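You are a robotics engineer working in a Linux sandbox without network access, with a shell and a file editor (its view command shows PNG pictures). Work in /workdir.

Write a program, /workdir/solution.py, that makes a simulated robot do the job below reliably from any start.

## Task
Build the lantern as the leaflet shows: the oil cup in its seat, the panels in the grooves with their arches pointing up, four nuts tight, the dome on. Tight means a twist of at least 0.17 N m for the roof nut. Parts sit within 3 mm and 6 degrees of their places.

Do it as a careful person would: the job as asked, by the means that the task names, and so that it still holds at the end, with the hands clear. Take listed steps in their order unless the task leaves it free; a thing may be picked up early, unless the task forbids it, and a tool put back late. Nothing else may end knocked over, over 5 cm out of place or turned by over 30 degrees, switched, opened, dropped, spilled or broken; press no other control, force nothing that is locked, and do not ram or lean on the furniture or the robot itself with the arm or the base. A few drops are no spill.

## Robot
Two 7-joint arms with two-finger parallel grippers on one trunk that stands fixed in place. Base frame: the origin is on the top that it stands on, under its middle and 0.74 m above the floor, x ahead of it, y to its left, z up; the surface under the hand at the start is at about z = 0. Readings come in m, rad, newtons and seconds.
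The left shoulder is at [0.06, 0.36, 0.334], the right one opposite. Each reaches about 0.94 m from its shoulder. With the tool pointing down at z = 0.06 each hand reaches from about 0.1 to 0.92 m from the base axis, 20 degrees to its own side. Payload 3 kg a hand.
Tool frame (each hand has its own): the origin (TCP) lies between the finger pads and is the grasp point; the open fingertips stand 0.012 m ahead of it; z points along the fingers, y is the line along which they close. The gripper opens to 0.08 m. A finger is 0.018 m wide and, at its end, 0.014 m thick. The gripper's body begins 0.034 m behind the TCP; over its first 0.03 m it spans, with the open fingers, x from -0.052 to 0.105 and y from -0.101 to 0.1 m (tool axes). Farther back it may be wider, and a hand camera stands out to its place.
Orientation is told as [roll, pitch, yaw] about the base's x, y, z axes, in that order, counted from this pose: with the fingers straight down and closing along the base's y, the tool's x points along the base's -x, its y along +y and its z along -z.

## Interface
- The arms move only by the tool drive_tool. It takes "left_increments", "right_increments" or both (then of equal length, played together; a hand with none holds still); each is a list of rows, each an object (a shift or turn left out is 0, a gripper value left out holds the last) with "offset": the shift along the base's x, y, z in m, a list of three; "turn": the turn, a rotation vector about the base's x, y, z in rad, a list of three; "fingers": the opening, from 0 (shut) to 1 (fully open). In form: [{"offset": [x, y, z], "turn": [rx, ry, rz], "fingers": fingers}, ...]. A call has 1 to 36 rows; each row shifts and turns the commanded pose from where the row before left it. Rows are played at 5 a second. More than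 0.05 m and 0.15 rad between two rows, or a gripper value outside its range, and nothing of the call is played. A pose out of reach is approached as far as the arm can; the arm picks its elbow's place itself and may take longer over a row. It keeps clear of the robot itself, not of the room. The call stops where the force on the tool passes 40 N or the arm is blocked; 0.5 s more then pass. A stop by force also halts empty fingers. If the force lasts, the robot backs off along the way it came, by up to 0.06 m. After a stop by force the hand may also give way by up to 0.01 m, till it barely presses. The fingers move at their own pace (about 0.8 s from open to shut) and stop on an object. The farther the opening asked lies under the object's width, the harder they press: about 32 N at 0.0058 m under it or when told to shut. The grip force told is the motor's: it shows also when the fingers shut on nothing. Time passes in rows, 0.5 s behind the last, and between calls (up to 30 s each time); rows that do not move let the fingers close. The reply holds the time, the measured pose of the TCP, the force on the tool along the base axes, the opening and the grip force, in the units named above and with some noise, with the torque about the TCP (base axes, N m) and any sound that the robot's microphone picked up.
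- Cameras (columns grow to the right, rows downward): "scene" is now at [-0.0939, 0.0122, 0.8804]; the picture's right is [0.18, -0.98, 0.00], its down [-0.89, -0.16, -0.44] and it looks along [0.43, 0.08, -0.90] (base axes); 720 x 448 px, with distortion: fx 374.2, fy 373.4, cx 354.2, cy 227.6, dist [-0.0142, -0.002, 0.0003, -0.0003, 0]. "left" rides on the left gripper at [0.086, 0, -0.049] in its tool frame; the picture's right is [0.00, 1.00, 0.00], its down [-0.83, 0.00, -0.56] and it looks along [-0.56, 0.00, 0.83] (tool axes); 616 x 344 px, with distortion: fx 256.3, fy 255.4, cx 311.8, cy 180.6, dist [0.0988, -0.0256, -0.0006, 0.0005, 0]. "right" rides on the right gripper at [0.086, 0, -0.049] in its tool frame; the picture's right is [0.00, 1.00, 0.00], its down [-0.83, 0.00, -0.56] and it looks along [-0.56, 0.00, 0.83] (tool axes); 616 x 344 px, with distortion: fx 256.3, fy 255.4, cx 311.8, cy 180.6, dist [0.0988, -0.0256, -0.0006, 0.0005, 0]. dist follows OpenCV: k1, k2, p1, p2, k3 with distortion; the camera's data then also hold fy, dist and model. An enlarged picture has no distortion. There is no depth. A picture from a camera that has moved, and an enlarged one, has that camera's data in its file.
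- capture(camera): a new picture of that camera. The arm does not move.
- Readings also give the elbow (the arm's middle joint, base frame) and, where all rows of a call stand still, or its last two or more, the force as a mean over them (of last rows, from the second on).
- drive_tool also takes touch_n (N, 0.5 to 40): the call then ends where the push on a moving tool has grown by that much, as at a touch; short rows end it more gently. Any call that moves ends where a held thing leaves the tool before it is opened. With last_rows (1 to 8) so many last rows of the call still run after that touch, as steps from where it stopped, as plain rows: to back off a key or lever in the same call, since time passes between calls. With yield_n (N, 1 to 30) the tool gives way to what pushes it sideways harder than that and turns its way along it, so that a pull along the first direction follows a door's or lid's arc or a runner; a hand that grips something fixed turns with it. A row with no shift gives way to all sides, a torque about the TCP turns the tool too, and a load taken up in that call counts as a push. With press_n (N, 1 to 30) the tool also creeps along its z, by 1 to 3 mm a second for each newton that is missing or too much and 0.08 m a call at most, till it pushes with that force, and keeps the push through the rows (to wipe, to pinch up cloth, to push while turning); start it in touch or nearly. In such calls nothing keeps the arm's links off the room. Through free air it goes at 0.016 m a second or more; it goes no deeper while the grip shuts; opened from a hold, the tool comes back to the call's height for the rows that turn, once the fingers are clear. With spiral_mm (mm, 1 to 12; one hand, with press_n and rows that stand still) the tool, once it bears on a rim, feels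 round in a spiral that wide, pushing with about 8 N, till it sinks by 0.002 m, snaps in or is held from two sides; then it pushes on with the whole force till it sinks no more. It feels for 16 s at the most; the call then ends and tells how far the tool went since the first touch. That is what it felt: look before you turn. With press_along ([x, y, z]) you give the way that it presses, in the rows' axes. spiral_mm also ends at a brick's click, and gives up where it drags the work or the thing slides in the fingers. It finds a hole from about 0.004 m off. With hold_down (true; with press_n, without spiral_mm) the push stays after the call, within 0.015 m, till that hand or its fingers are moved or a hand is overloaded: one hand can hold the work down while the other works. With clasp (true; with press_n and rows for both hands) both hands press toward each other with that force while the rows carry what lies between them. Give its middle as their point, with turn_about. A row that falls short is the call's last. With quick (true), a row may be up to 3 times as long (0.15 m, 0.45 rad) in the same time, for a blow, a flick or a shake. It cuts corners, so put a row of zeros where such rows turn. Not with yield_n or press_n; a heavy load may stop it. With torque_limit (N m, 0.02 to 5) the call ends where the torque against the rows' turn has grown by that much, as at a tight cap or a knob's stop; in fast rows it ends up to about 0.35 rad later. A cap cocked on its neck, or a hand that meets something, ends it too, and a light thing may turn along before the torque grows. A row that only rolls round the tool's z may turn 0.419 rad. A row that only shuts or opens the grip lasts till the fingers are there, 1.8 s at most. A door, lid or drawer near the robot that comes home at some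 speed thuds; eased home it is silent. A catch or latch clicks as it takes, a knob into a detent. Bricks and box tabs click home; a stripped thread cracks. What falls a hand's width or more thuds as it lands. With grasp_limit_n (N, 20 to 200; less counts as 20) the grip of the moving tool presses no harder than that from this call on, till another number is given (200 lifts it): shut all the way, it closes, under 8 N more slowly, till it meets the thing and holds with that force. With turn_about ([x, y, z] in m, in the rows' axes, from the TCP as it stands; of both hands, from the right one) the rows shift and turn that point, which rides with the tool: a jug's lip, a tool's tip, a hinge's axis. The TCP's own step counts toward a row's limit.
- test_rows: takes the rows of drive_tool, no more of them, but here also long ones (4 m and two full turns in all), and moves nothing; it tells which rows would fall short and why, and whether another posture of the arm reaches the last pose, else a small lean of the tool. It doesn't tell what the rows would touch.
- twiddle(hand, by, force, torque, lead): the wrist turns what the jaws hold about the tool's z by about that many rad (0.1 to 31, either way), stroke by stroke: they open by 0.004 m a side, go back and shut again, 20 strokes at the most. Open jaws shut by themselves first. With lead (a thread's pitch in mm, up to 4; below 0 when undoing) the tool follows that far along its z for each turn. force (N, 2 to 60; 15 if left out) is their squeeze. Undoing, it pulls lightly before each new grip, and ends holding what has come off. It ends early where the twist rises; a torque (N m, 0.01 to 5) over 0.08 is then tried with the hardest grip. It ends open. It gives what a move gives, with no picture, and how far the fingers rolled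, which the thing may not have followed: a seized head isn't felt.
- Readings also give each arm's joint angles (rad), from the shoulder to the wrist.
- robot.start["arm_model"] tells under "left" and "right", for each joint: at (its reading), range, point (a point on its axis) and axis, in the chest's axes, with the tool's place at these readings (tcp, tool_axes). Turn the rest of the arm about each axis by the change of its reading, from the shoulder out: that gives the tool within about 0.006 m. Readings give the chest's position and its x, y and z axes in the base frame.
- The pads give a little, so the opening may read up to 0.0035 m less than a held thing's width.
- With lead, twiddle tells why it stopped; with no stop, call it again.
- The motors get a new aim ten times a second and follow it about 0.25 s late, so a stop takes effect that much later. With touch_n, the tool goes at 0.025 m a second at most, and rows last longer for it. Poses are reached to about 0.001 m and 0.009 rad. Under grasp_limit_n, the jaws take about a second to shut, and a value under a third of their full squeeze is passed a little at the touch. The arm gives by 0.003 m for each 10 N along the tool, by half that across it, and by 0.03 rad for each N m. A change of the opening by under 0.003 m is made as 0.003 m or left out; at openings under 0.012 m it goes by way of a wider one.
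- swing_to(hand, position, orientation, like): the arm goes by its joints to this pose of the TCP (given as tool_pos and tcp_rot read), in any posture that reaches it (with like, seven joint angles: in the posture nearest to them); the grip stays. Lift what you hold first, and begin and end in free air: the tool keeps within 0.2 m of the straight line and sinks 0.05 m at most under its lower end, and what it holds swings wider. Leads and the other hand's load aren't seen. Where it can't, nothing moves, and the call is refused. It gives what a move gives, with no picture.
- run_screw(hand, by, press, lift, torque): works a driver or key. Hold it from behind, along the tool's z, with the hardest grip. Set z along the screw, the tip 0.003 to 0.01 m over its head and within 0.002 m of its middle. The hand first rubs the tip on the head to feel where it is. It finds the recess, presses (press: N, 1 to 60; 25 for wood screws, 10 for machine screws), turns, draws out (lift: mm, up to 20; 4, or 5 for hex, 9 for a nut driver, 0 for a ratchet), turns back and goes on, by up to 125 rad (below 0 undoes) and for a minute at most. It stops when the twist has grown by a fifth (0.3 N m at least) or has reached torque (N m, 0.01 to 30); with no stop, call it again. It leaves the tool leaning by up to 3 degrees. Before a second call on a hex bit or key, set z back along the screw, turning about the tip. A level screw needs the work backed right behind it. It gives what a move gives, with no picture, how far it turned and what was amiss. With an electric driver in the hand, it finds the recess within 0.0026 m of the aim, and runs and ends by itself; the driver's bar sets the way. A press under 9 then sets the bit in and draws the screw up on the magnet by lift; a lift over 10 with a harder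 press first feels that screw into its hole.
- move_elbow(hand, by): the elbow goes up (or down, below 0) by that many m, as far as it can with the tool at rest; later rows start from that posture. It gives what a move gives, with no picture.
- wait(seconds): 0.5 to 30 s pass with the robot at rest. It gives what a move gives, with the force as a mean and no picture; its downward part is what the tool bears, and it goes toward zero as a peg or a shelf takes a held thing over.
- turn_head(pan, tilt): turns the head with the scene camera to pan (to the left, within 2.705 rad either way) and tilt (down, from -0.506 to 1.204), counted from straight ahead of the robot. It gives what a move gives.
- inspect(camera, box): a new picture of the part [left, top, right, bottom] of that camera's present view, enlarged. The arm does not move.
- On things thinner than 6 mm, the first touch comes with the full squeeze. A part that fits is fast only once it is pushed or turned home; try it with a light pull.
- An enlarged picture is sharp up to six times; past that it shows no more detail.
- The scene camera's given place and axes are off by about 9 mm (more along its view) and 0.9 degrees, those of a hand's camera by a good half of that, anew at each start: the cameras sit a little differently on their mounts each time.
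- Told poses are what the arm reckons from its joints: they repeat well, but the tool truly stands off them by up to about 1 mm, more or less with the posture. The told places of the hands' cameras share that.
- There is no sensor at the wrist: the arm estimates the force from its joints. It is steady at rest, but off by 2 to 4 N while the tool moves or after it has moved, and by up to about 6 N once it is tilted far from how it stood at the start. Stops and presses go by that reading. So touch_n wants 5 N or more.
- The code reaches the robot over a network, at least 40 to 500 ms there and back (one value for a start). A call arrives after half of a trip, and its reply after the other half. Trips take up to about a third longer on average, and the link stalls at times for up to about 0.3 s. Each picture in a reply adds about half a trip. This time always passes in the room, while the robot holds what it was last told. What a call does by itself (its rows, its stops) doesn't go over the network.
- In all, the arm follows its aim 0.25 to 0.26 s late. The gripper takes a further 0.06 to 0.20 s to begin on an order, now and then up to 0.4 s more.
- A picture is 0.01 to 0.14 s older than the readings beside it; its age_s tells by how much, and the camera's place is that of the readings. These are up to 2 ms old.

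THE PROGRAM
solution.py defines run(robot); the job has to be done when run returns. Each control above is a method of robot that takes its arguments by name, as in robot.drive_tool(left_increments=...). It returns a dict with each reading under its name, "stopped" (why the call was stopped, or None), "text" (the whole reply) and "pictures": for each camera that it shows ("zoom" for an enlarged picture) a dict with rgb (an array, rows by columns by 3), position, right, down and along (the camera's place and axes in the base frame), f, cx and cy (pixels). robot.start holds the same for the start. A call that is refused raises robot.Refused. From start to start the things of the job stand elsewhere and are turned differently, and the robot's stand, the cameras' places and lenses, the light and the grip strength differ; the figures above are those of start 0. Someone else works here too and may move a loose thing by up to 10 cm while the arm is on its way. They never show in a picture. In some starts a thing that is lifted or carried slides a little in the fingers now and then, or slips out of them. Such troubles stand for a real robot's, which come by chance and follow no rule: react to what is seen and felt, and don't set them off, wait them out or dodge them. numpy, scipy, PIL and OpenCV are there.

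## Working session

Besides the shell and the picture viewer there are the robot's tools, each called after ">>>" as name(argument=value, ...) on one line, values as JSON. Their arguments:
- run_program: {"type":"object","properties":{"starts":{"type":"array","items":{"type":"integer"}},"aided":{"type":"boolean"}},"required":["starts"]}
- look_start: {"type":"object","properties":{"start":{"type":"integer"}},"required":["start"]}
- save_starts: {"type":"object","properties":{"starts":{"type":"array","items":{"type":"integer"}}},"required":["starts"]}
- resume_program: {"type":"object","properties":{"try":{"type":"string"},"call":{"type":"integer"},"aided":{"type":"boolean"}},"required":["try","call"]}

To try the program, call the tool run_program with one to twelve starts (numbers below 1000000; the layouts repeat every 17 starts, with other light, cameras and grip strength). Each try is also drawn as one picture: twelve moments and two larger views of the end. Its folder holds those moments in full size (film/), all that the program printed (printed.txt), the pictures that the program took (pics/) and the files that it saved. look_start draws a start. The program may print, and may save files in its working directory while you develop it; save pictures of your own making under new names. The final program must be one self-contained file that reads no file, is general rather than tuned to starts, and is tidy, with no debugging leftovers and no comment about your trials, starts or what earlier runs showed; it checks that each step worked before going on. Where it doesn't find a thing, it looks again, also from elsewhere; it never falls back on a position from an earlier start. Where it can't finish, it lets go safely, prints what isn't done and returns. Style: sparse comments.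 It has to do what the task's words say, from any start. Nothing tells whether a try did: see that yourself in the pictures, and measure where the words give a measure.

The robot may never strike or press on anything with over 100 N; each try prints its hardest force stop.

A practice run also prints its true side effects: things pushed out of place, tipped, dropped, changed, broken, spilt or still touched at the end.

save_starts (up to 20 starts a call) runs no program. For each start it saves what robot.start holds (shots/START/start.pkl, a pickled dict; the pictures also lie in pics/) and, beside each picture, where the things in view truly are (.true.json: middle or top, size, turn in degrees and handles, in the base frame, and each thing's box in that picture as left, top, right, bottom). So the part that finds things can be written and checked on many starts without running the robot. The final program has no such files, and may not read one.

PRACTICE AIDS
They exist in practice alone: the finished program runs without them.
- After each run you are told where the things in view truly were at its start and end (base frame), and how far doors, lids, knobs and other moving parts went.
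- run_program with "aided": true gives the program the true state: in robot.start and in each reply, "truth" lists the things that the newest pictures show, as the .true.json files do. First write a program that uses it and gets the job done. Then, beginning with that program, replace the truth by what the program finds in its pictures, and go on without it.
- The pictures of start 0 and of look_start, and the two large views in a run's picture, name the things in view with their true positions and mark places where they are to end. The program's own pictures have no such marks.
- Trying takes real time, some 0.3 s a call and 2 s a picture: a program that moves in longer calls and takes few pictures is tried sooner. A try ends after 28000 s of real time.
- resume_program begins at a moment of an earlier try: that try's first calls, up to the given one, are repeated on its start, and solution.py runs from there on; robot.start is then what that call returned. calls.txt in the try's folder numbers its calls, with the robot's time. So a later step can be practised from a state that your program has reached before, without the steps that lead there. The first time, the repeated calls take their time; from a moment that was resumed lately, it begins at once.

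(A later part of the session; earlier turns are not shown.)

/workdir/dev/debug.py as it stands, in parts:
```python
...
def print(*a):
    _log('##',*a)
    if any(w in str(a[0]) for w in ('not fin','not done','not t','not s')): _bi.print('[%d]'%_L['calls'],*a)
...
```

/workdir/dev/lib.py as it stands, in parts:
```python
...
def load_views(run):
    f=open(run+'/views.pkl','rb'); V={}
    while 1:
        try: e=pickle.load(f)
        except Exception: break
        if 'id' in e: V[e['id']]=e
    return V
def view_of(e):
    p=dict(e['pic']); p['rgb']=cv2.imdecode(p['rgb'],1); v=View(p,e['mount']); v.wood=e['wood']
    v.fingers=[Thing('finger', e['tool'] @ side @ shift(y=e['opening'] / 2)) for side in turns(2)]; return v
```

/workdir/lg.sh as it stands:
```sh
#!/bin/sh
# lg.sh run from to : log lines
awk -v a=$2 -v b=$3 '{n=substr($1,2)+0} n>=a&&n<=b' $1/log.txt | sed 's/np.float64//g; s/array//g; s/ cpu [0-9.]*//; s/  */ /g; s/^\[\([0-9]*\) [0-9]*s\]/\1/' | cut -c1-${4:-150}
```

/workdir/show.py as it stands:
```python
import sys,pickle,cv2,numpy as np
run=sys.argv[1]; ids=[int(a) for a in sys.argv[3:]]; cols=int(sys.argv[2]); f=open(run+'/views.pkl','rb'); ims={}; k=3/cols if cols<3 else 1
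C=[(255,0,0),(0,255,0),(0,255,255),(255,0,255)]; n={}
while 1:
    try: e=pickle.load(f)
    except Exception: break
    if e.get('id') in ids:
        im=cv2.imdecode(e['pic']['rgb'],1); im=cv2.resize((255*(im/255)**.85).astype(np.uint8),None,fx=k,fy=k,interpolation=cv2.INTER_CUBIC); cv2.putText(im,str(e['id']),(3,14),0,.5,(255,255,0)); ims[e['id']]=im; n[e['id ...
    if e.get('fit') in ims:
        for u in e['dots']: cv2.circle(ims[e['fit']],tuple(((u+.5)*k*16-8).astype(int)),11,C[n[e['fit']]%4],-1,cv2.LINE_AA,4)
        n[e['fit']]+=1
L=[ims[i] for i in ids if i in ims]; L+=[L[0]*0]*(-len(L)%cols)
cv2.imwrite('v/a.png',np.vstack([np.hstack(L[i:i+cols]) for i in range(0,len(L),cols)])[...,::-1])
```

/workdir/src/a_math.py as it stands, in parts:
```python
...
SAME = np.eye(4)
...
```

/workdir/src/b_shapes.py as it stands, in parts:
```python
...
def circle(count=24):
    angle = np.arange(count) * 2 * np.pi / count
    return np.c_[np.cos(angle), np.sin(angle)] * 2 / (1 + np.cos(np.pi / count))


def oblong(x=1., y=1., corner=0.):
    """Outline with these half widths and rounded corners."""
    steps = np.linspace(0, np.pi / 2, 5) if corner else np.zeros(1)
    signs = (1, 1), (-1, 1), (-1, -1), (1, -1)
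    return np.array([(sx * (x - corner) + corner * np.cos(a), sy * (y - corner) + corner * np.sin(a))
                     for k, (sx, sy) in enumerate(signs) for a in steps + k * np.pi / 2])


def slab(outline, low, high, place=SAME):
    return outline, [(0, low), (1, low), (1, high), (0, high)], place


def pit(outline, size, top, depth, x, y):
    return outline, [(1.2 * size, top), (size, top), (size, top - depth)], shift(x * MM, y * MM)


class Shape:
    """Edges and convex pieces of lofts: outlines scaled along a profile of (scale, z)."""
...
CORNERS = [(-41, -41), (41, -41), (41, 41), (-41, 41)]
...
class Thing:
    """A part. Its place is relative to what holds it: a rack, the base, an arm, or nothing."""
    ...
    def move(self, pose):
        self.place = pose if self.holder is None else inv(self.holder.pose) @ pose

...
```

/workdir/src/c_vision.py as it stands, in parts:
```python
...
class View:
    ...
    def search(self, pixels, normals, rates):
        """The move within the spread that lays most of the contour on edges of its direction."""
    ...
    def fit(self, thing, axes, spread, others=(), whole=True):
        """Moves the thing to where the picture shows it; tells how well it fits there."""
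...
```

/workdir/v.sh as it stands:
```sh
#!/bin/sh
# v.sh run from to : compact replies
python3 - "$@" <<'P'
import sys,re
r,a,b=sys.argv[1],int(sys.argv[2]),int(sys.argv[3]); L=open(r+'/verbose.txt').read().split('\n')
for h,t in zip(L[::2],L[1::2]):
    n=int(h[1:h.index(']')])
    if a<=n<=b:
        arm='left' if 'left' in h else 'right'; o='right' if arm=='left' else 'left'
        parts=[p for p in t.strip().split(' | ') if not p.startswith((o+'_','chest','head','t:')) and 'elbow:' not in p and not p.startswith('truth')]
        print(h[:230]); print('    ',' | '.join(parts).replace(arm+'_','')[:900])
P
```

View /workdir/v/a.png

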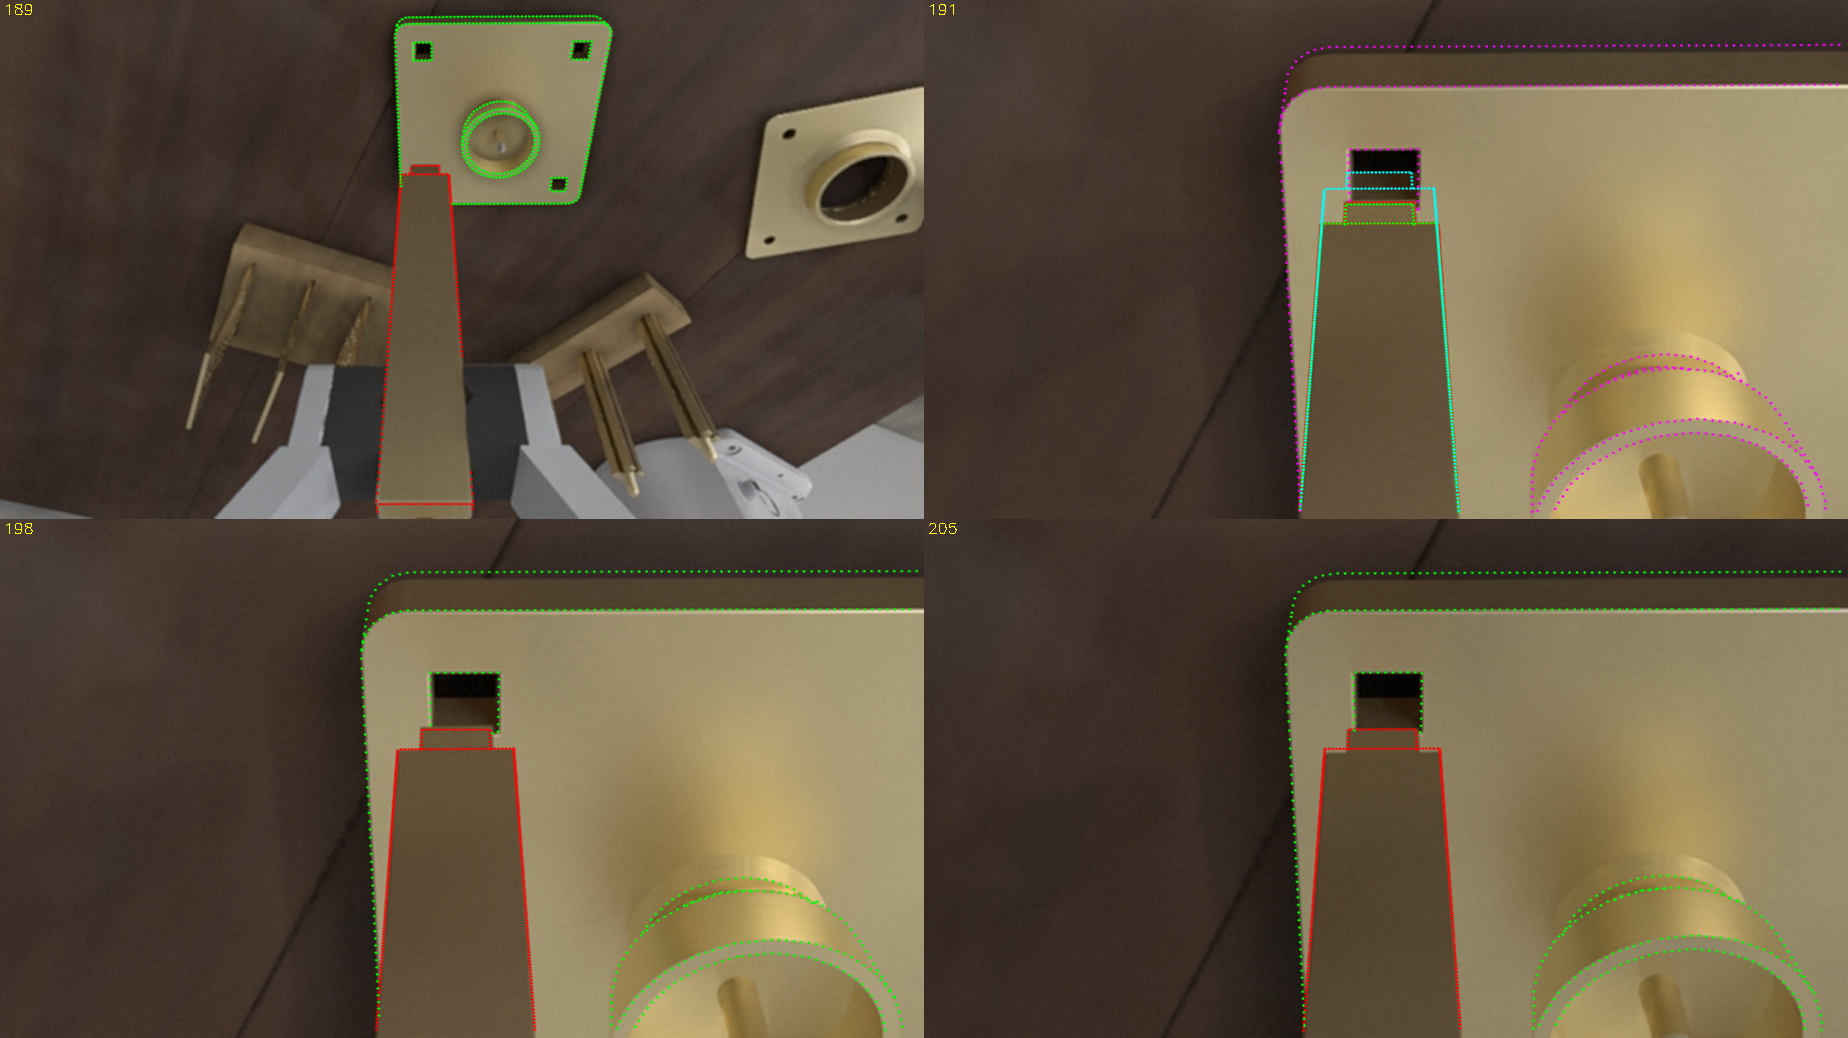

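```bash
cd /workdir; cat > /tmp/t.py <<'EOF'
import re,glob,numpy as np
for r in sorted(glob.glob('runs/02[3-5]*')+glob.glob('runs/03[23]*')):
    seen=set(); out=[]
    for l in open(r+'/log.txt'):
        m=re.search(r'fit v(\d+) (\w+)\* ([\d.]+) mv \[(.*?)\] \[(.*?)\] err \[(.*?)\] (\S+) tilt (\S+)',l)
        if m and m[1] not in seen:
            seen.add(m[1]); e=np.array(m[6].split(),float); t=[float(x) for x in m[8].split('/')]
            if 2.5<abs(e[2])<30 or 4<abs(t[0]-t[1])<60: out.append('%s:%s %s z%.1f t%s'%(m[1],m[2],m[3],e[2],m[8]))
    print(r[5:],len(seen),' | '.join(out)[:600])
EOF
python3 /tmp/t.py
cat > /tmp/t2.py <<'EOF'
exec(open('/workdir/dev/lib.py').read())
for run,ids in (('runs/033_start9',(177,189,191,198,250,252)),('runs/033_start14',(24,26,33,172,176)),('runs/033_start2',(286,288,315,317))):
    V=load_views(run)
    for i in ids:
        if i not in V: continue
        e=V[i]; v=view_of(e); K=[Thing(k,p) for k,p,h in e['state']]; b=[t for t in K if t.kind=='base'][0]; P=b.pose; out=[]
        tr=[t for t in e['truth'] if t['name']=='lantern base']
        for low in (0,1.5,2.5,3,3.5,4):
            b.shape=Shape(slab(oblong(55, 55, 6.4), low, 13),(circle(), [(14.7, 13), (14.7, 18), (12.4, 18), (12.4, 13)], SAME),*[pit(oblong(), 4.75, 13, 10, *corner) for corner in CORNERS]); b.move(P)
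            s=v.fit(b,P,[.003,.003,0,0,0,.02],K); out.append('%.2f'%s)
        print(i,out)
EOF
python3 /tmp/t2.py
```

```text
023_start21 26 517:panel 0.72 z20.2 t0.7/5 | 525:panel 0.79 z20.3 t0.4/4 | 533:panel 0.76 z20.4 t0.1/4 | 541:panel 0.77 z20.5 t0.6/3 | 549:panel 0.74 z20.8 t0.5/3
023_start5 27 
024_start5 37 
024_start9 38 186:post 0.82 z-2.6 t0.1/1 | 193:post 0.87 z-2.7 t0.3/1 | 200:post 0.88 z-2.9 t0.2/1
025_start0 33 96:nut 0.40 z3.2 t16.4/16 | 154:nut 0.30 z3.7 t16.2/16 | 286:post 0.88 z-3.2 t0.0/2
025_start1 0 
025_start14 0 
025_start3 8 
025_start4 21 126:nut 0.45 z3.7 t16.6/16
025_start6 34 82:nut 0.52 z3.3 t16.2/16 | 143:post 0.82 z-2.8 t0.7/4 | 150:post 0.84 z-3.7 t0.3/3 | 157:post 0.81 z-3.4 t0.3/3 | 164:post 0.84 z-3.2 t0.3/3 | 193:post 0.76 z-4.0 t0.2/3 | 200:post 0.77 z-3.7 t0.2/3 | 207:post 0.75 z-3.8 t0.5/3 | 214:post 0.77 z-2.9 t0.5/3
025_start7 35 96:nut 0.19 z3.3 t16.0/13 | 136:nut 0.38 z4.0 t15.9/16 | 218:post 0.78 z-4.4 t0.1/2 | 225:post 0.79 z-3.4 t0.1/2 | 232:post 0.80 z-3.9 t0.3/2 | 239:post 0.81 z-3.8 t0.2/2 | 268:post 0.76 z-4.3 t0.4/2 | 275:post 0.81 z-3.8 t0.5/2 | 304:post 0.76 z-3.0 t0.6/3 | 311:post 0.80 z-3.5 t0.2/3 | 318:post 0.78 z-3.5 t0.2/2 | 325:post 0.79 z-4.2 t0.4/3
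025_start8 4 123:nut 0.30 z2.6 t16.0/16
032_start1 3 359:nut 0.22 z4.0 t0.3/90
032_start3 33 465:nut 0.32 z11.3 t0.2/1 | 467:nut 0.33 z11.4 t0.2/0 | 617:nut 0.39 z7.3 t0.1/112 | 619:nut 0.33 z7.0 t0.3/112
032_start4 37 86:nut 0.19 z5.8 t16.1/18
032_start5 24 
033_start14 13 94:nut 0.60 z2.9 t16.1/16 | 117:nut 0.20 z4.0 t16.0/19 | 167:cup 0.22 z7.0 t0.2/0
033_start2 41 324:post 0.83 z-3.8 t0.3/1 | 331:post 0.87 z-3.1 t0.3/2 | 456:panel 0.73 z6.7 t0.2/0 | 918:nut 0.18 z4.6 t92.8/96
033_start9 26 167:cup 0.24 z6.9 t0.0/0 | 198:post 0.83 z-3.1 t0.3/1 | 205:post 0.83 z-2.8 t0.5/2 | 259:post 0.85 z-3.5 t0.2/2 | 266:post 0.83 z-4.3 t0.0/2
177 ['0.85', '0.87', '0.88', '0.89', '0.89', '0.89']
189 ['0.79', '0.82', '0.83', '0.83', '0.84', '0.83']
191 ['0.67', '0.75', '0.87', '0.76', '0.64', '0.64']
198 ['0.60', '0.73', '0.88', '0.79', '0.66', '0.63']
250 ['0.77', '0.81', '0.82', '0.82', '0.82', '0.82']
252 ['0.66', '0.72', '0.83', '0.72', '0.62', '0.63']
26 ['0.77', '0.83', '0.85', '0.85', '0.84', '0.83']
286 ['0.97', '0.97', '0.97', '0.97', '0.97', '0.97']
288 ['0.97', '0.97', '0.97', '0.97', '0.97', '0.97']
315 ['0.90', '0.93', '0.94', '0.94', '0.94', '0.93']
317 ['0.70', '0.72', '0.85', '0.75', '0.63', '0.62']
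```

```bash
cd /workdir; ./lg.sh runs/033_start9 378 423 | grep -v " fit v" | head -50; python3 show.py runs/033_start9 3 $(grep -o "candidates.*\[\([0-9, ]*\)\]" runs/033_start9/log.txt | tail -1 | sed 's/.*\[\([0-9, ]*\)\]/\1/; s/,//g')
```

```text
381 ## FAULT panel [519. 281. 55.]
383 ## trouble: the held thing left the tool (injected)
383 recover panel
387 seek panel
402 ## trouble: the left arm came to another posture than planned
402 recover panel
404 seek panel
421 candidates (([0.55, 0.23, 0.01]), [417, 419, 421])
421 merit 0.05 (0.12 -0.14) [478. 278. 51.] tilt 0 err [-49.5 92.1 3.4] 0.2 tilt 0.4/105
421 merit -0.03 (0.11 -0.28) [519. 281. 52.] tilt 1 err [-9.1 95.1 3.6] 0.3 tilt 0.7/105
421 merit 1.05 (0.68 0.74) [527. 186. 48.] tilt 74 err [-0.6 0.3 -0.4] 0.2 tilt 74.4/105
421 merit 1.05 (0.68 0.74) [527. 186. 48.] tilt 74 err [-0.6 0.3 -0.3] 0.1 tilt 74.4/105
421 merit 1.02 (0.65 0.74) [527. 186. 48.] tilt 74 err [-0.6 0.5 -0.3] 0.2 tilt 73.5/105
421 merit 1.05 (0.68 0.74) [527. 186. 48.] tilt 74 err [-0.6 0.3 -0.4] 0.2 tilt 74.4/105
421 merit 1.05 (0.68 0.74) [527. 186. 48.] tilt 105 err [-0.6 0.3 -0.2] 0.1 tilt 105.5/105
421 merit 1.05 (0.68 0.74) [527. 186. 48.] tilt 105 err [-0.6 0.3 -0.2] 0.1 tilt 105.5/105
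421 merit 1.05 (0.68 0.74) [527. 186. 48.] tilt 74 err [-0.6 0.4 -0.4] 0.2 tilt 74.4/105
421 merit 1.05 (0.68 0.74) [527. 186. 48.] tilt 74 err [-0.6 0.3 -0.3] 0.2 tilt 74.4/105
421 merit 1.05 (0.68 0.75) [527. 186. 48.] tilt 105 err [-0.6 0.3 -0.1] 0.1 tilt 105.5/105
421 merit 1.05 (0.68 0.75) [527. 186. 48.] tilt 105 err [-0.6 0.3 -0.2] 0.1 tilt 105.5/105
421 merit 1.04 (0.66 0.74) [527. 186. 48.] tilt 106 err [-0.7 0.3 0.1] 0.0 tilt 105.6/105
421 merit 1.04 (0.67 0.75) [527. 186. 48.] tilt 75 err [-0.7 0.1 0.2] -0.0 tilt 74.7/105
421 choose ('panel', inf)
421 make_room panel
421 lay_down panel 
421 choose ('panel', 5.3)
421 lay_down panel 
421 choose ('panel', inf)
421 clear_round panel
421 ## trouble: no hand can bring the panel to its place
421 recover panel
423 choose ('panel', inf)
423 make_room panel
423 lay_down panel 
423 choose ('panel', 5.3)
423 lay_down panel 
423 choose ('panel', inf)
423 clear_round panel
423 ## trouble: no hand can bring the panel to its place
423 recover panel
```

View /workdir/v/a.png

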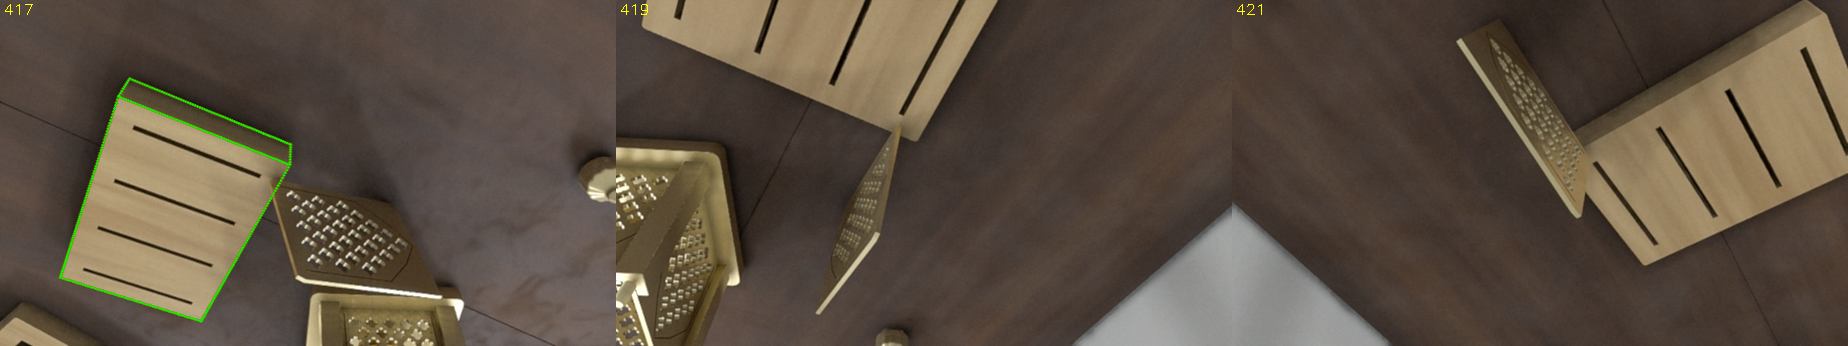

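```bash
cd /workdir; ./lg.sh runs/033_start14 176 330 | grep -v "merit\|identify" | head -70; ./v.sh runs/033_start14 183 208 | cut -c1-520 | grep -A1 "^.\(186\|188\|189\|197\|207\)"
```

```text
177 fit v177 base 0.61 mv [ 0.1 -0.5 0. ] [0. 0. 0.1] err [-0.5 -0.4 0. ] 0.4 tilt 0.0/0
177 fit v177 cup 0.66 mv [-0.1 0.1 -1.1] [0. 0. 0.] err [-0.6 -0.3 -1.1] 0.0 tilt 0.0/0
177 fit v177 cup 0.62 mv [-0.4 0.6 0. ] [0. 0. 0.] err [-0.9 0.2 0. ] 0.0 tilt 0.0/0
177 choose ('post', 3.01, 'right', ([1. , 0.32, 0.27, 1.94, 0.48, 1.26, 0.83]), 'pinch 0 tilt 36')
177 approach post 
182 fit v182 post rack 0.72 mv [-0.2 1.8 0. ] [0. 0. 0.] 
184 fit v184 post 0.73 mv [ 0.4 -0.1 -0. ] [-0.2 0.1 -0.2] err [-0.6 0.6 -0.5] -0.2 tilt 0.3/0
184 take post 
186 ## trouble: the right hand fell short of its goal
186 recover post
189 choose ('post', 3.16, 'right', ([ 0.89, 0.34, 0.4 , 1.93, 0.44, 1.25, -2.27]), 'pinch 0 tilt 36')
189 approach post 
189 REFUSED swing_to {'hand': 'right', 'position': [0.141, 0.189, 0.221], 'orientation': [0.63, 0.005, 1.777], 'like': [0.948, 0.347, 0.337, 1.938, 0.
193 fit v193 post rack 0.63 mv [ 2.2 -0.4 0. ] [0. 0. 0.1] 
195 fit v195 post 0.74 mv [ 0.2 0.2 -0. ] [0.2 0.3 0.9] err [ 1.9 0.1 -0.5] 0.8 tilt 0.5/0
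195 take post 
197 ## trouble: the right hand fell short of its goal
197 recover post
200 choose ('post', 4.27, 'right', ([0.92, 0.34, 0.36, 1.92, 0.45, 1.27, 0.84]), 'pinch 0 tilt 36')
200 approach post 
203 fit v203 post rack 0.73 mv [-2.1 0.4 0. ] [ 0. 0. -0.] 
205 fit v205 post 0.74 mv [-0.1 -0.2 0. ] [-0.2 -0.4 -1.1] err [-0.6 0.6 -0.5] -0.3 tilt 0.3/0
205 take post 
207 ## trouble: the right hand fell short of its goal
207 recover post
210 choose ('post', 4.66, 'right', ([ 0.96, 0.33, 0.32, 1.93, 0.47, 1.26, -2.29]), 'pinch 0 tilt 36')
210 approach post 
213 fit v213 post rack 0.60 mv [ 2.1 -0.1 0. ] [0. 0. 0.] 
215 fit v215 post 0.70 mv [ 0.1 -0.1 0. ] [ 0.2 0.4 -0.1] err [ 1.9 0.1 -0.5] -0.3 tilt 0.4/0
215 take post 
222 insert right post 
223 fit v223 post* 0.72 mv [ 0.5 -0.8 0. ] [-0. -0.1 -0.1] err [ 1.7 -0. -0.3] 0.4 tilt 0.2/0
223 fit v223 post* 0.74 mv [-2.9 -3. -0.1] [-1.4 1.9 -0.1] err [ 0.2 -0.9 -4.5] 0.4 tilt 2.6/0
223 fit v223 post* 0.66 mv [-3.9 -3.6 0.5] [-1.7 2.5 -0.1] err [ -0.2 -1.2 -11.9] 0.4 tilt 3.2/0
223 fit v223 base 0.00 mv [0. 0. 0.] [0. 0. 0.] err [-0.5 -0.4 0. ] 0.4 tilt 0.0/0
223 ## trouble: the base is not where it was
223 recover post
230 insert right post 
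231 fit v231 post* 0.75 mv [-0.5 -0.6 0. ] [-0.3 0.4 -0.1] err [1.9 0.4 0. ] 0.3 tilt 0.6/0
231 fit v231 post* 0.76 mv [-3.5 -2.5 -0.3] [-1.3 2. -0. ] err [ 0.5 -0.4 -4.3] 0.3 tilt 2.6/0
231 fit v231 post* 0.69 mv [-4.4 -3.1 0.4] [-1.7 2.6 -0. ] err [ 0.2 -0.7 -11.7] 0.3 tilt 3.2/0
231 fit v231 base 0.00 mv [0. 0. 0.] [0. 0. 0.] err [-2.5 -2.6 -0. ] 0.4 tilt 0.0/0
231 ## trouble: the base is not where it was
231 recover post
238 insert right post 
239 fit v239 post* 0.75 mv [-0.1 -0. 0. ] [-0. 0.1 -0. ] err [ 2.1 0.4 -0.4] 0.1 tilt 0.1/1
239 fit v239 post* 0.78 mv [-3.7 -2.3 0. ] [-1.4 2.2 -0. ] err [ 0.7 -0.5 -4.4] 0.1 tilt 2.6/1
239 fit v239 post* 0.69 mv [-4.1 -2.6 0. ] [-1.4 2.2 -0. ] err [ 0.3 -0.8 -12.4] 0.1 tilt 2.7/1
239 fit v239 base 0.00 mv [0. 0. 0.] [0. 0. 0.] err [-2. -2.6 -0. ] 0.4 tilt 0.0/0
239 ## trouble: the base is not where it was
239 recover post
246 insert right post 
247 fit v247 post* 0.72 mv [-0.3 -0.4 0. ] [-0.1 0.2 -0. ] err [ 1.8 0.3 -0.1] 0.2 tilt 0.2/1
247 fit v247 post* 0.75 mv [-3.3 -2.5 -0.6] [-1.2 1.8 -0. ] err [ 0.4 -0.6 -4.8] 0.2 tilt 2.1/1
247 fit v247 post* 0.68 mv [-4.2 -3. 0. ] [-1.5 2.3 -0. ] err [ 0.1 -0.9 -12.2] 0.2 tilt 2.7/1
247 fit v247 base 0.00 mv [0. 0. 0.] [0. 0. 0.] err [-2.1 -2.7 -0. ] 0.4 tilt 0.0/0
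247 ## trouble: the base is not where it was
247 recover post
249 set_down right post 
253 release right post 
311 seek post
328 fit v324 nut 0.81 mv [-1.1 1. 0. ] [0. 0. 0.] err [-0.2 0.5 -0.3] 0.0 tilt 0.0/0
328 fit v324 nut 0.81 mv [-0. 0. 0.] [0. 0. 0.] err [-0.2 0.5 -0.3] 0.0 tilt 0.0/0
328 fit v326 nut 0.85 mv [-0.8 0.5 0. ] [0. 0. 0.] err [ 0.1 0. -0.3] 0.0 tilt 0.0/0
328 fit v326 nut 0.85 mv [-0. 0. 0.] [0. 0. 0.] err [ 0.1 0. -0.3] 0.0 tilt 0.0/0
328 fit v324 nut 0.81 mv [-0.3 0.5 0. ] [0. 0. 0.] err [-1.2 0.6 -0.3] 0.0 tilt 0.0/0
328 fit v324 nut 0.81 mv [-0. 0. 0.] [0. 0. 0.] err [-1.2 0.6 -0.3] 0.0 tilt 0.0/0
328 fit v326 nut 0.84 mv [ 0.3 -0.1 0. ] [0. 0. 0.] err [-0.6 -0.1 -0.3] 0.0 tilt 0.0/0
328 fit v326 nut 0.84 mv [ 0. -0. 0.] [0. 0. 0.] err [-0.6 -0.1 -0.3] 0.0 tilt 0.0/0
328 candidates (([0.43, 0.34, 0.01]), [324, 326, 328])
[186] drive_tool {'right_increments': '9 rows sum [  0.5   -0.19 -32.1 ] [ 0.06  0.2  -0.21] []', 'touch_n': 7} 
     tool_pos: [0.1412, 0.189, 0.1103] | tcp_rot: [-0.007, 0.627, 0.203] | contact_force: [-0.9, 0.3, -1.3] | wrist_torque: [-0.03, 0.07, 0.27] | opening: 0.0277 | grasp_force: 0.1 | joint angles: [1.035, 0.536, 0.257, 1.955, 0.476, 1.047, 0.75] | right hand out of reach, approached as far as the arm can: row 7 (row 7: the arm would meet the robot's body; short by 0.004 m and 0.0 rad) | right joints allow a turn about the tool's z of: [1.396, -5.236]
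--
[188] drive_tool {'right_increments': '6 rows sum [  0.   0. 100.] [0. 0. 0.] []'} 
     tool_pos: [0.1407, 0.1888, 0.2107] | tcp_rot: [-0.007, 0.627, 0.203] | contact_force: [-0.4, 0.3, -1.1] | wrist_torque: [0.03, 0.0, 0.12] | opening: 0.0277 | grasp_force: 0.0 | joint angles: [1.007, 0.356, 0.276, 1.944, 0.475, 1.222, 0.829] | right joints allow a turn about the tool's z of: [0.349, -5.236]
[189] drive_tool {'right_increments': '1 rows sum [0 0 0] [0. 0. 0.] [1.0]'} 
     tool_pos: [0.1408, 0.1889, 0.2105] | tcp_rot: [-0.007, 0.627, 0.203] | contact_force: [-0.5, 0.2, -1.0] | mean force: [-0.42, 0.24, -0.95] | wrist_torque: [0.03, -0.01, 0.13] | opening: 0.0798 | grasp_force: 0.0 | joint angles: [1.007, 0.356, 0.276, 1.943, 0.475, 1.223, 0.827] | right joints allow a turn about the tool's z of: [0.349, -5.236]
--
[197] drive_tool {'right_increments': '9 rows sum [ -0.52  -0.34 -32.6 ] [ 0.05 -0.14  0.51] []', 'touch_n': 7} 
     tool_pos: [0.1437, 0.1884, 0.1059] | tcp_rot: [-0.005, -0.635, -2.916] | contact_force: [-0.5, -0.9, -2.1] | wrist_torque: [0.08, -0.02, 0.19] | opening: 0.0275 | grasp_force: 0.1 | joint angles: [0.876, 0.576, 0.422, 1.957, 0.377, 1.018, -2.349] | right hand out of reach, approached as far as the arm can: row 8 (row 8: the arm would meet the robot's body; short by 0.004 m and 0.0 rad) | right joints allow a turn about the tool's z of: [2.618, 0.0]
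--
[207] drive_tool {'right_increments': '9 rows sum [  0.59  -0.48 -32.1 ] [ 0.31 -0.21  0.23] []', 'touch_n': 7} 
     tool_pos: [0.1414, 0.1892, 0.1089] | tcp_rot: [0.0, 0.63, 0.209] | contact_force: [0.4, -0.6, -1.3] | wrist_torque: [0.16, 0.14, 0.03] | opening: 0.0275 | grasp_force: 0.0 | joint angles: [0.953, 0.55, 0.344, 1.96, 0.433, 1.026, 0.773] | right hand out of reach, approached as far as the arm can: row 7 (row 7: the arm would meet the robot's body; short by 0.004 m and 0.0 rad) | right joints allow a turn about the tool's z of: [1.396, 0.0]
```

```bash
cd /workdir; ./lg.sh runs/033_start14 328 436 | grep -v " fit v\|identify" | awk '/merit/{n++; if(n>3) next} /candidates/{n=0} {print}' | head -64; python3 show.py runs/033_start14 3 324 326 328
```

```text
328 candidates (([0.43, 0.34, 0.01]), [324, 326, 328])
328 merit 0.00 (0.00 0.00) [566. 254. 60.] tilt 34 err [ 144.1 -104.2 2.3] -22.2 tilt 33.7/0
328 merit 0.00 (0.00 0.00) [574. 260. 52.] tilt 34 err [151.7 -98.5 -6.3] -18.6 tilt 34.1/0
328 merit 0.00 (0.00 0.00) [573. 255. 60.] tilt 37 err [ 151. -102.8 2.2] -14.8 tilt 37.5/0
335 candidates (([0.44, 0.36, 0.01]), [331, 333, 335])
335 merit 0.00 (0.00 0.00) [291. 291. 62.] tilt 17 err [-130.6 -67. 4. ] 16.5 tilt 16.7/0
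335 merit 0.00 (0.00 0.00) [295. 294. 61.] tilt 17 err [-126.9 -63.6 3.4] 49.0 tilt 17.1/0
335 merit 0.00 (0.00 0.00) [292. 287. 60.] tilt 22 err [-129.8 -70.9 1.5] 56.2 tilt 21.8/0
341 candidates (([0.43, 0.42, 0.01]), [337, 339, 341])
341 merit 0.19 (0.21 -0.05) [445. 495. 45.] tilt 131 err [ 23.2 137.2 -13.3] 120.0 tilt 131.2/0
341 merit 0.19 (0.21 -0.05) [445. 498. 42.] tilt 130 err [ 23.1 139.9 -16.2] 131.6 tilt 129.8/0
341 merit 0.19 (0.21 -0.04) [448. 500. 40.] tilt 132 err [ 26.4 141.6 -18.3] 121.6 tilt 131.8/0
349 candidates (([0.42, 0.36, 0.08]), [344, 347, 349])
349 merit -0.66 (0.01 -1.33) [598. 432. 53.] tilt 125 err [175.8 73.5 -5.1] 54.4 tilt 124.8/0
349 merit -0.66 (0.01 -1.35) [597. 431. 54.] tilt 124 err [174.7 72.5 -3.7] 58.2 tilt 124.2/0
349 merit -0.61 (0.00 -1.23) [603. 426. 42.] tilt 129 err [181.1 68.4 -16.3] -24.5 tilt 129.1/0
384 candidates (([0.42, 0.35, 0.01]), [379, 381, 384])
384 merit -0.51 (0.01 -1.03) [406. 185. 58.] tilt 122 err [ -16.3 -173.3 0.3] -159.0 tilt 122.0/0
384 merit -0.57 (0.02 -1.18) [408. 190. 56.] tilt 127 err [ -13.6 -168.4 -2.2] -148.5 tilt 127.1/0
384 merit -0.56 (0.03 -1.17) [406. 186. 54.] tilt 126 err [ -16. -171.6 -4.4] -147.6 tilt 125.9/0
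392 candidates (([0.43, 0.37, 0.01]), [387, 390, 392])
392 merit 0.17 (0.22 -0.09) [423. 524. 11.] tilt 92 err [ 1.2 166.5 -47. ] 87.5 tilt 92.2/0
392 merit 0.19 (0.19 0.00) [429. 528. 11.] tilt 90 err [ 6.6 170.3 -47. ] 113.6 tilt 90.4/0
392 merit 0.21 (0.21 0.00) [412. 536. 12.] tilt 89 err [-10.1 177.7 -46.2] 107.7 tilt 89.0/0
399 candidates (([0.44, 0.35, 0.01]), [395, 397, 399])
399 merit 0.17 (0.19 -0.05) [451. 505. 38.] tilt 70 err [ 28.5 147. -20. ] -112.6 tilt 70.5/0
399 merit 0.16 (0.17 -0.03) [449. 506. 36.] tilt 70 err [ 27.2 148.5 -22. ] -113.2 tilt 70.2/0
399 merit 0.16 (0.19 -0.05) [449. 506. 36.] tilt 71 err [ 27.3 148.2 -22.1] -111.9 tilt 71.2/0
407 candidates (([0.42, 0.36, 0.08]), [402, 405, 407])
407 merit 0.00 (0.00 0.00) [250. 275. 24.] tilt 112 err [ 97.5 138. -39.8] -66.5 tilt 111.8/0
407 merit 0.00 (0.00 0.00) [265. 284. 27.] tilt 103 err [-156.6 -73.9 -31.4] 48.3 tilt 103.4/0
407 merit 0.00 (0.00 0.00) [264. 282. 27.] tilt 106 err [-158.2 -76.2 -31.1] 51.4 tilt 105.8/0
414 candidates (([ 0.28, -0.1 , -0. ]), [410, 412, 414])
414 merit -0.40 (0.11 -1.03) [ 261. -156. 60.] tilt 1 err [ 86.1 -190.6 -4.2] 19.5 tilt 0.5/0
414 merit -0.23 (0.10 -0.64) [ 331. -112. 60.] tilt 0 err [ 156.4 -147.5 -4.3] 109.3 tilt 0.5/0
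414 merit -0.36 (0.11 -0.93) [288. -43. 59.] tilt 0 err [113.4 -77.8 -4.7] -160.6 tilt 0.2/0
424 candidates (([0.16, 0.11, 0. ]), [418, 422, 424])
424 merit -0.34 (0.10 -0.87) [144. 188. 63.] tilt 1 err [-9.4 51. -0.6] 0.2 tilt 0.5/0
424 merit 0.11 (0.11 0.00) [165. 159. 9.] tilt 89 err [ 11.9 22.3 -55.3] -85.9 tilt 88.9/0
424 merit 0.26 (0.26 -0.00) [165. 165. 8.] tilt 93 err [ 12.2 27.7 -55.6] 90.4 tilt 93.3/0
435 candidates (([ 0.55, 0.05, -0. ]), [430, 433, 435])
435 merit 0.23 (0.26 -0.05) [564. 53. 20.] tilt 83 err [ 142. -305.4 -38.4] -157.7 tilt 83.4/0
435 merit 0.17 (0.19 -0.04) [562. 54. 18.] tilt 81 err [ 140.3 -304.4 -40.1] -160.4 tilt 81.4/0
435 merit 0.20 (0.22 -0.04) [563. 54. 19.] tilt 83 err [ 141.4 -304.3 -39. ] -158.7 tilt 83.0/0
435 choose ('post', inf)
435 make_room post
435 lay_down post 
435 choose ('post', 5.3)
435 lay_down post 
435 choose ('post', inf)
435 clear_round post
435 ## trouble: no hand can bring the post to its place
435 ## not finished: too many troubles in one step
436 ## not done: a post is not in its place
436 ## not done: a post is not in its place
436 ## not done: a post is not in its place
436 ## not done: a post is not in its place
436 ## not done: a panel is not in its place
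436 ## not done: a panel is not in its place
436 ## not done: a panel is not in its place
436 ## not done: a panel is not in its place
436 ## not done: a roof is not in its place
436 ## not done: a nut is not in its place
436 ## not done: a nut is not in its place
```

View /workdir/v/a.png

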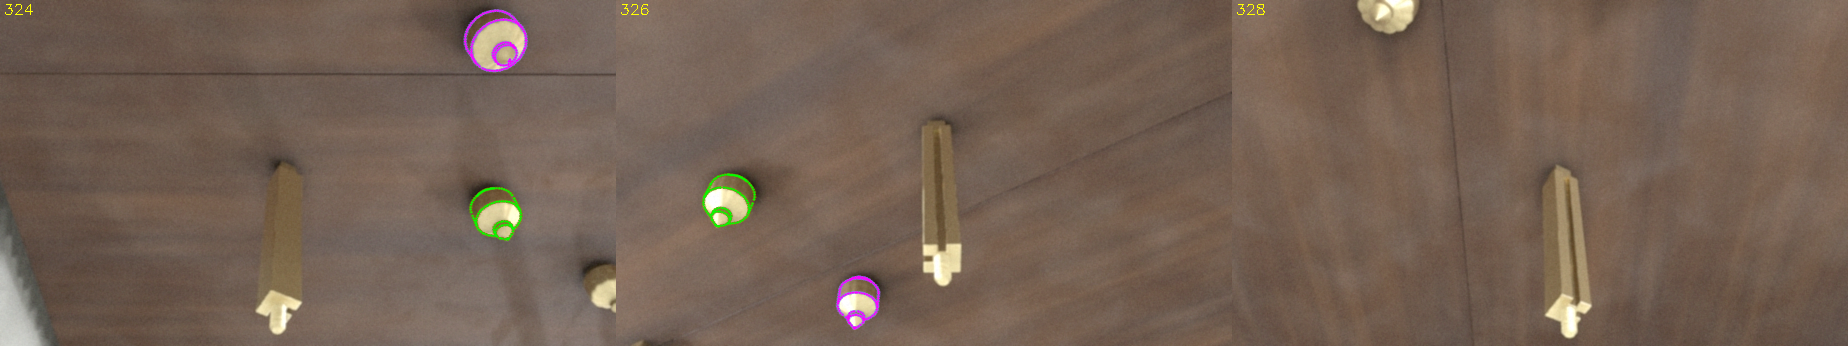

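```bash
cd /workdir; ./lg.sh runs/033_start2 50 112 | grep -v "identify" | awk '/merit/{n++; if(n>1) next} /candidates/{n=0} {print}' | head -44;  ./lg.sh runs/033_start2 705 1026 | grep -v " fit v\|identify" | awk '/merit/{if($3>b){b=$3;L=$0}; next} {if(L)print L; L=""; b=-9; print}' | head -90
```

```text
54 set_down right nut 
59 release right nut 
62 recover 
65 seek nut
85 fit v80 nut 0.72 mv [ 0. -0.2 0.2] [-0. 0. -0.] err [ 0.6 -0.7 0.5] 0.0 tilt 93.0/93
85 fit v80 nut 0.81 mv [ 0.2 -0.4 0. ] [-0. -0. -2.8] err [ 0.7 -0.4 0.5] 0.0 tilt 93.0/93
85 fit v85 nut 0.41 mv [-0.1 1.1 -0.6] [-0. 0. -0.] err [ 0.5 0.5 -0.3] 0.0 tilt 93.0/93
85 fit v85 nut 0.73 mv [-1.7 -0.2 0. ] [-0. 0. -1.2] err [-1.3 0.7 -0.3] 0.0 tilt 93.0/93
85 candidates (([ 0.54, -0.11, 0.01]), [80, 83, 85])
85 merit 1.00 (0.57 0.86) [ 540. -107. 11.] tilt 90 err [ 0.3 -0.4 -0.6] 0.0 tilt 90.3/90
85 prepare nut
85 make_room nut
85 stand_up nut 
85 choose ('nut', 4.55, 'left', ([ 0.97, 0.7 , 0.21, 1.68, 0.06, 1.28, -2.79]), 'pinch 1 tilt 31')
85 approach nut 
89 fit v89 nut 0.15 mv [-4.5 3.5 0. ] [ 0. 0. -5.7] err [15.5 78.3 0.3] 0.0 tilt 93.0/91
89 ## trouble: the nut is not where it was
89 recover 
92 seek nut
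108 REFUSED swing_to {'hand': 'left', 'position': [0.136, -0.188, 0.278], 'orientation': [0.0, 0.0, -0.524], 'like': [1.092, 0.077, 0.345, 2.124, -0.0
109 REFUSED swing_to {'hand': 'left', 'position': [0.136, -0.188, 0.278], 'orientation': [0.0, 0.0, -0.524], 'like': [1.092, 0.077, 0.345, 2.124, -0.0
110 ## trouble: the left hand fell short of its goal
110 recover 
112 seek nut
707 ## FAULT nut [420. 1. 206.]
708 HEARD drive_tool thud
709 ## trouble: the held thing left the tool (injected)
709 recover nut
712 seek nut
730 candidates (([ 0.61, -0.1 , 0.01]), [725, 728, 730])
730 merit 0.12 (0.13 -0.00) [ 553. -249. 273.] tilt 6 err [ -55.5 -153.9 261.7] 0.0 tilt 5.7/123
737 candidates (([ 0.6 , -0.1 , 0.01]), [732, 735, 737])
737 merit 0.13 (0.13 -0.00) [ 586. -241. 205.] tilt 114 err [ -23. -145.8 193.9] 0.0 tilt 113.7/123
744 candidates (([ 0.61, -0.1 , 0.01]), [739, 742, 744])
744 merit 0.11 (0.11 -0.01) [ 593. -232. 194.] tilt 100 err [ -16.3 -137.5 182.5] 0.0 tilt 100.0/123
751 candidates (([0.42, 0. , 0.22]), [747, 749, 751])
751 merit 0.24 (0.24 -0.00) [387. -35. 117.] tilt 28 err [ 0.7 -1.2 -8.2] 0.0 tilt 28.4/0
787 candidates (([ 0.6 , -0.1 , 0.01]), [782, 785, 787])
787 merit 0.11 (0.12 -0.02) [ 588. -235. 198.] tilt 102 err [ -21.4 -140.4 187.1] 0.0 tilt 101.9/123
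794 candidates (([ 0.61, -0.1 , 0.01]), [789, 792, 794])
794 merit 0.13 (0.14 -0.01) [ 591. -237. 198.] tilt 102 err [ -18.4 -141.9 187.4] 0.0 tilt 101.9/123
801 candidates (([ 0.6 , -0.1 , 0.01]), [796, 799, 801])
801 merit 0.13 (0.13 -0.00) [ 624. -224. 140.] tilt 99 err [ 15.4 -129.4 128.6] 0.0 tilt 98.8/123
808 candidates (([0.42, 0. , 0.22]), [804, 806, 808])
808 merit 0.30 (0.30 -0.00) [386. -34. 120.] tilt 9 err [-0.3 0.3 -5.3] 0.0 tilt 9.5/0
815 candidates (([0.37, 0.02, 0. ]), [811, 813, 815])
815 merit 0.24 (0.25 -0.02) [389. -37. 116.] tilt 22 err [ 3.1 -2.8 -8.8] 0.0 tilt 21.5/0
816 REFUSED swing_to {'hand': 'right', 'position': [0.211, 0.319, 0.287], 'orientation': [0.0, 0.0, -1.571], 'like': [0.97, 0.544, 0.487, 1.484, -0.26
817 REFUSED swing_to {'hand': 'right', 'position': [0.211, 0.319, 0.287], 'orientation': [0.0, 0.0, -1.571], 'like': [0.97, 0.544, 0.487, 1.484, -0.26
818 REFUSED swing_to {'hand': 'right', 'position': [0.211, 0.319, 0.287], 'orientation': [0.0, 0.0, -1.571], 'like': [0.97, 0.544, 0.487, 1.484, -0.26
819 ## trouble: the right hand fell short of its goal
819 recover nut
821 seek nut
841 candidates (([ 0.6 , -0.1 , 0.01]), [836, 839, 841])
841 merit 0.15 (0.15 -0.00) [ 555. -250. 268.] tilt 19 err [ -54.2 -155.2 257.2] 0.0 tilt 18.9/123
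848 candidates (([ 0.6 , -0.1 , 0.01]), [843, 846, 848])
848 merit 0.13 (0.13 -0.00) [ 635. -230. 122.] tilt 97 err [ 25.9 -135. 110.9] 0.0 tilt 96.9/123
855 candidates (([ 0.61, -0.1 , 0.01]), [850, 853, 855])
855 merit 0.15 (0.15 -0.00) [ 557. -246. 268.] tilt 16 err [ -52.1 -150.7 256.8] 0.0 tilt 16.3/123
862 candidates (([0.42, 0.04, 0.11]), [858, 860, 862])
862 merit 0.18 (0.18 0.00) [481. 208. 20.] tilt 76 err [ 55.4 170.6 -104.6] 0.0 tilt 76.1/0
897 candidates (([0.55, 0.2 , 0.01]), [893, 895, 897])
897 merit 0.16 (0.16 0.00) [518. 196. 19.] tilt 76 err [ 91.7 159.3 -106.2] 0.0 tilt 76.0/0
905 candidates (([ 0.6 , -0.1 , 0.01]), [900, 903, 905])
905 merit 0.89 (0.45 0.86) [609. -95. 10.] tilt 124 err [-0.4 -0.4 -1.2] 0.0 tilt 123.6/123
905 choose ('nut', inf)
905 make_room nut
905 stand_up nut 
905 choose ('nut', 5.3)
905 lay_down nut 
905 choose ('nut', 4.09, 'right', ([ 0.46, 0.54, -0.01, 2.01, -0.02, 0.59, 0.84]), 'pinch 1 tilt 1')
905 approach nut 
909 take nut 
915 set_down right nut 
919 release right nut 
923 choose ('nut', inf)
923 make_room nut
923 stand_up nut 
923 choose ('nut', 4.16, 'left', ([-0.22, 0.23, 0.13, 2.49, 0.23, 0.94, -2.9 ]), 'pinch 1 tilt 31')
923 approach nut 
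930 take nut 
936 STOP drive_tool stopped in row 2 (left hand): the held thing left the tool; the commanded pose is now the measured one
936 ## trouble: stopped in row 2 (left hand): the held thing left the tool; the commanded pose is now the measured one
936 recover nut
940 seek nut
958 candidates (([0.41, 0.38, 0.01]), [953, 955, 958])
958 merit 1.02 (0.57 0.89) [404. 373. 11.] tilt 124 err [-0.4 -0.9 -0.1] 0.0 tilt 123.6/123
958 choose ('nut', inf)
958 make_room nut
958 stand_up nut 
958 choose ('nut', 5.3)
958 lay_down nut 
958 choose ('nut', 3.63, 'left', ([-0.13, 0.18, 0.16, 2.56, -0.27, 0.92, -3.3 ]), 'pinch 1 tilt 30')
958 approach nut 
963 take nut 
969 set_down left nut 
974 release left nut 
978 choose ('nut', inf)
978 make_room nut
978 stand_up nut 
978 choose ('nut', 4.06, 'left', ([-0.37, 0.34, 0.16, 2.42, 1.06, 0.94, 0.49]), 'pinch 1 tilt 49')
978 approach nut 
983 take nut 
989 set_down left nut 
994 release left nut 
998 choose ('nut', 1.26, 'left', ([ 1.22, 0.49, -1.05, 2.52, 0.89, 0.55, -1.38]), 'pinch 0 tilt 0')
998 approach nut 
1003 take nut 
1011 insert left nut 
1019 ## nut left [ 1. -4.9 3.6] [-3. 5.6 4.7]
1020 ## trouble: the left hand fell short of its goal
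1020 recover nut
1022 STOP drive_tool stopped in row 4 (left hand): the held thing left the tool; the commanded pose is now the measured one
1022 ## trouble: stopped in row 4 (left hand): the held thing left the tool; the commanded pose is now the measured one
```

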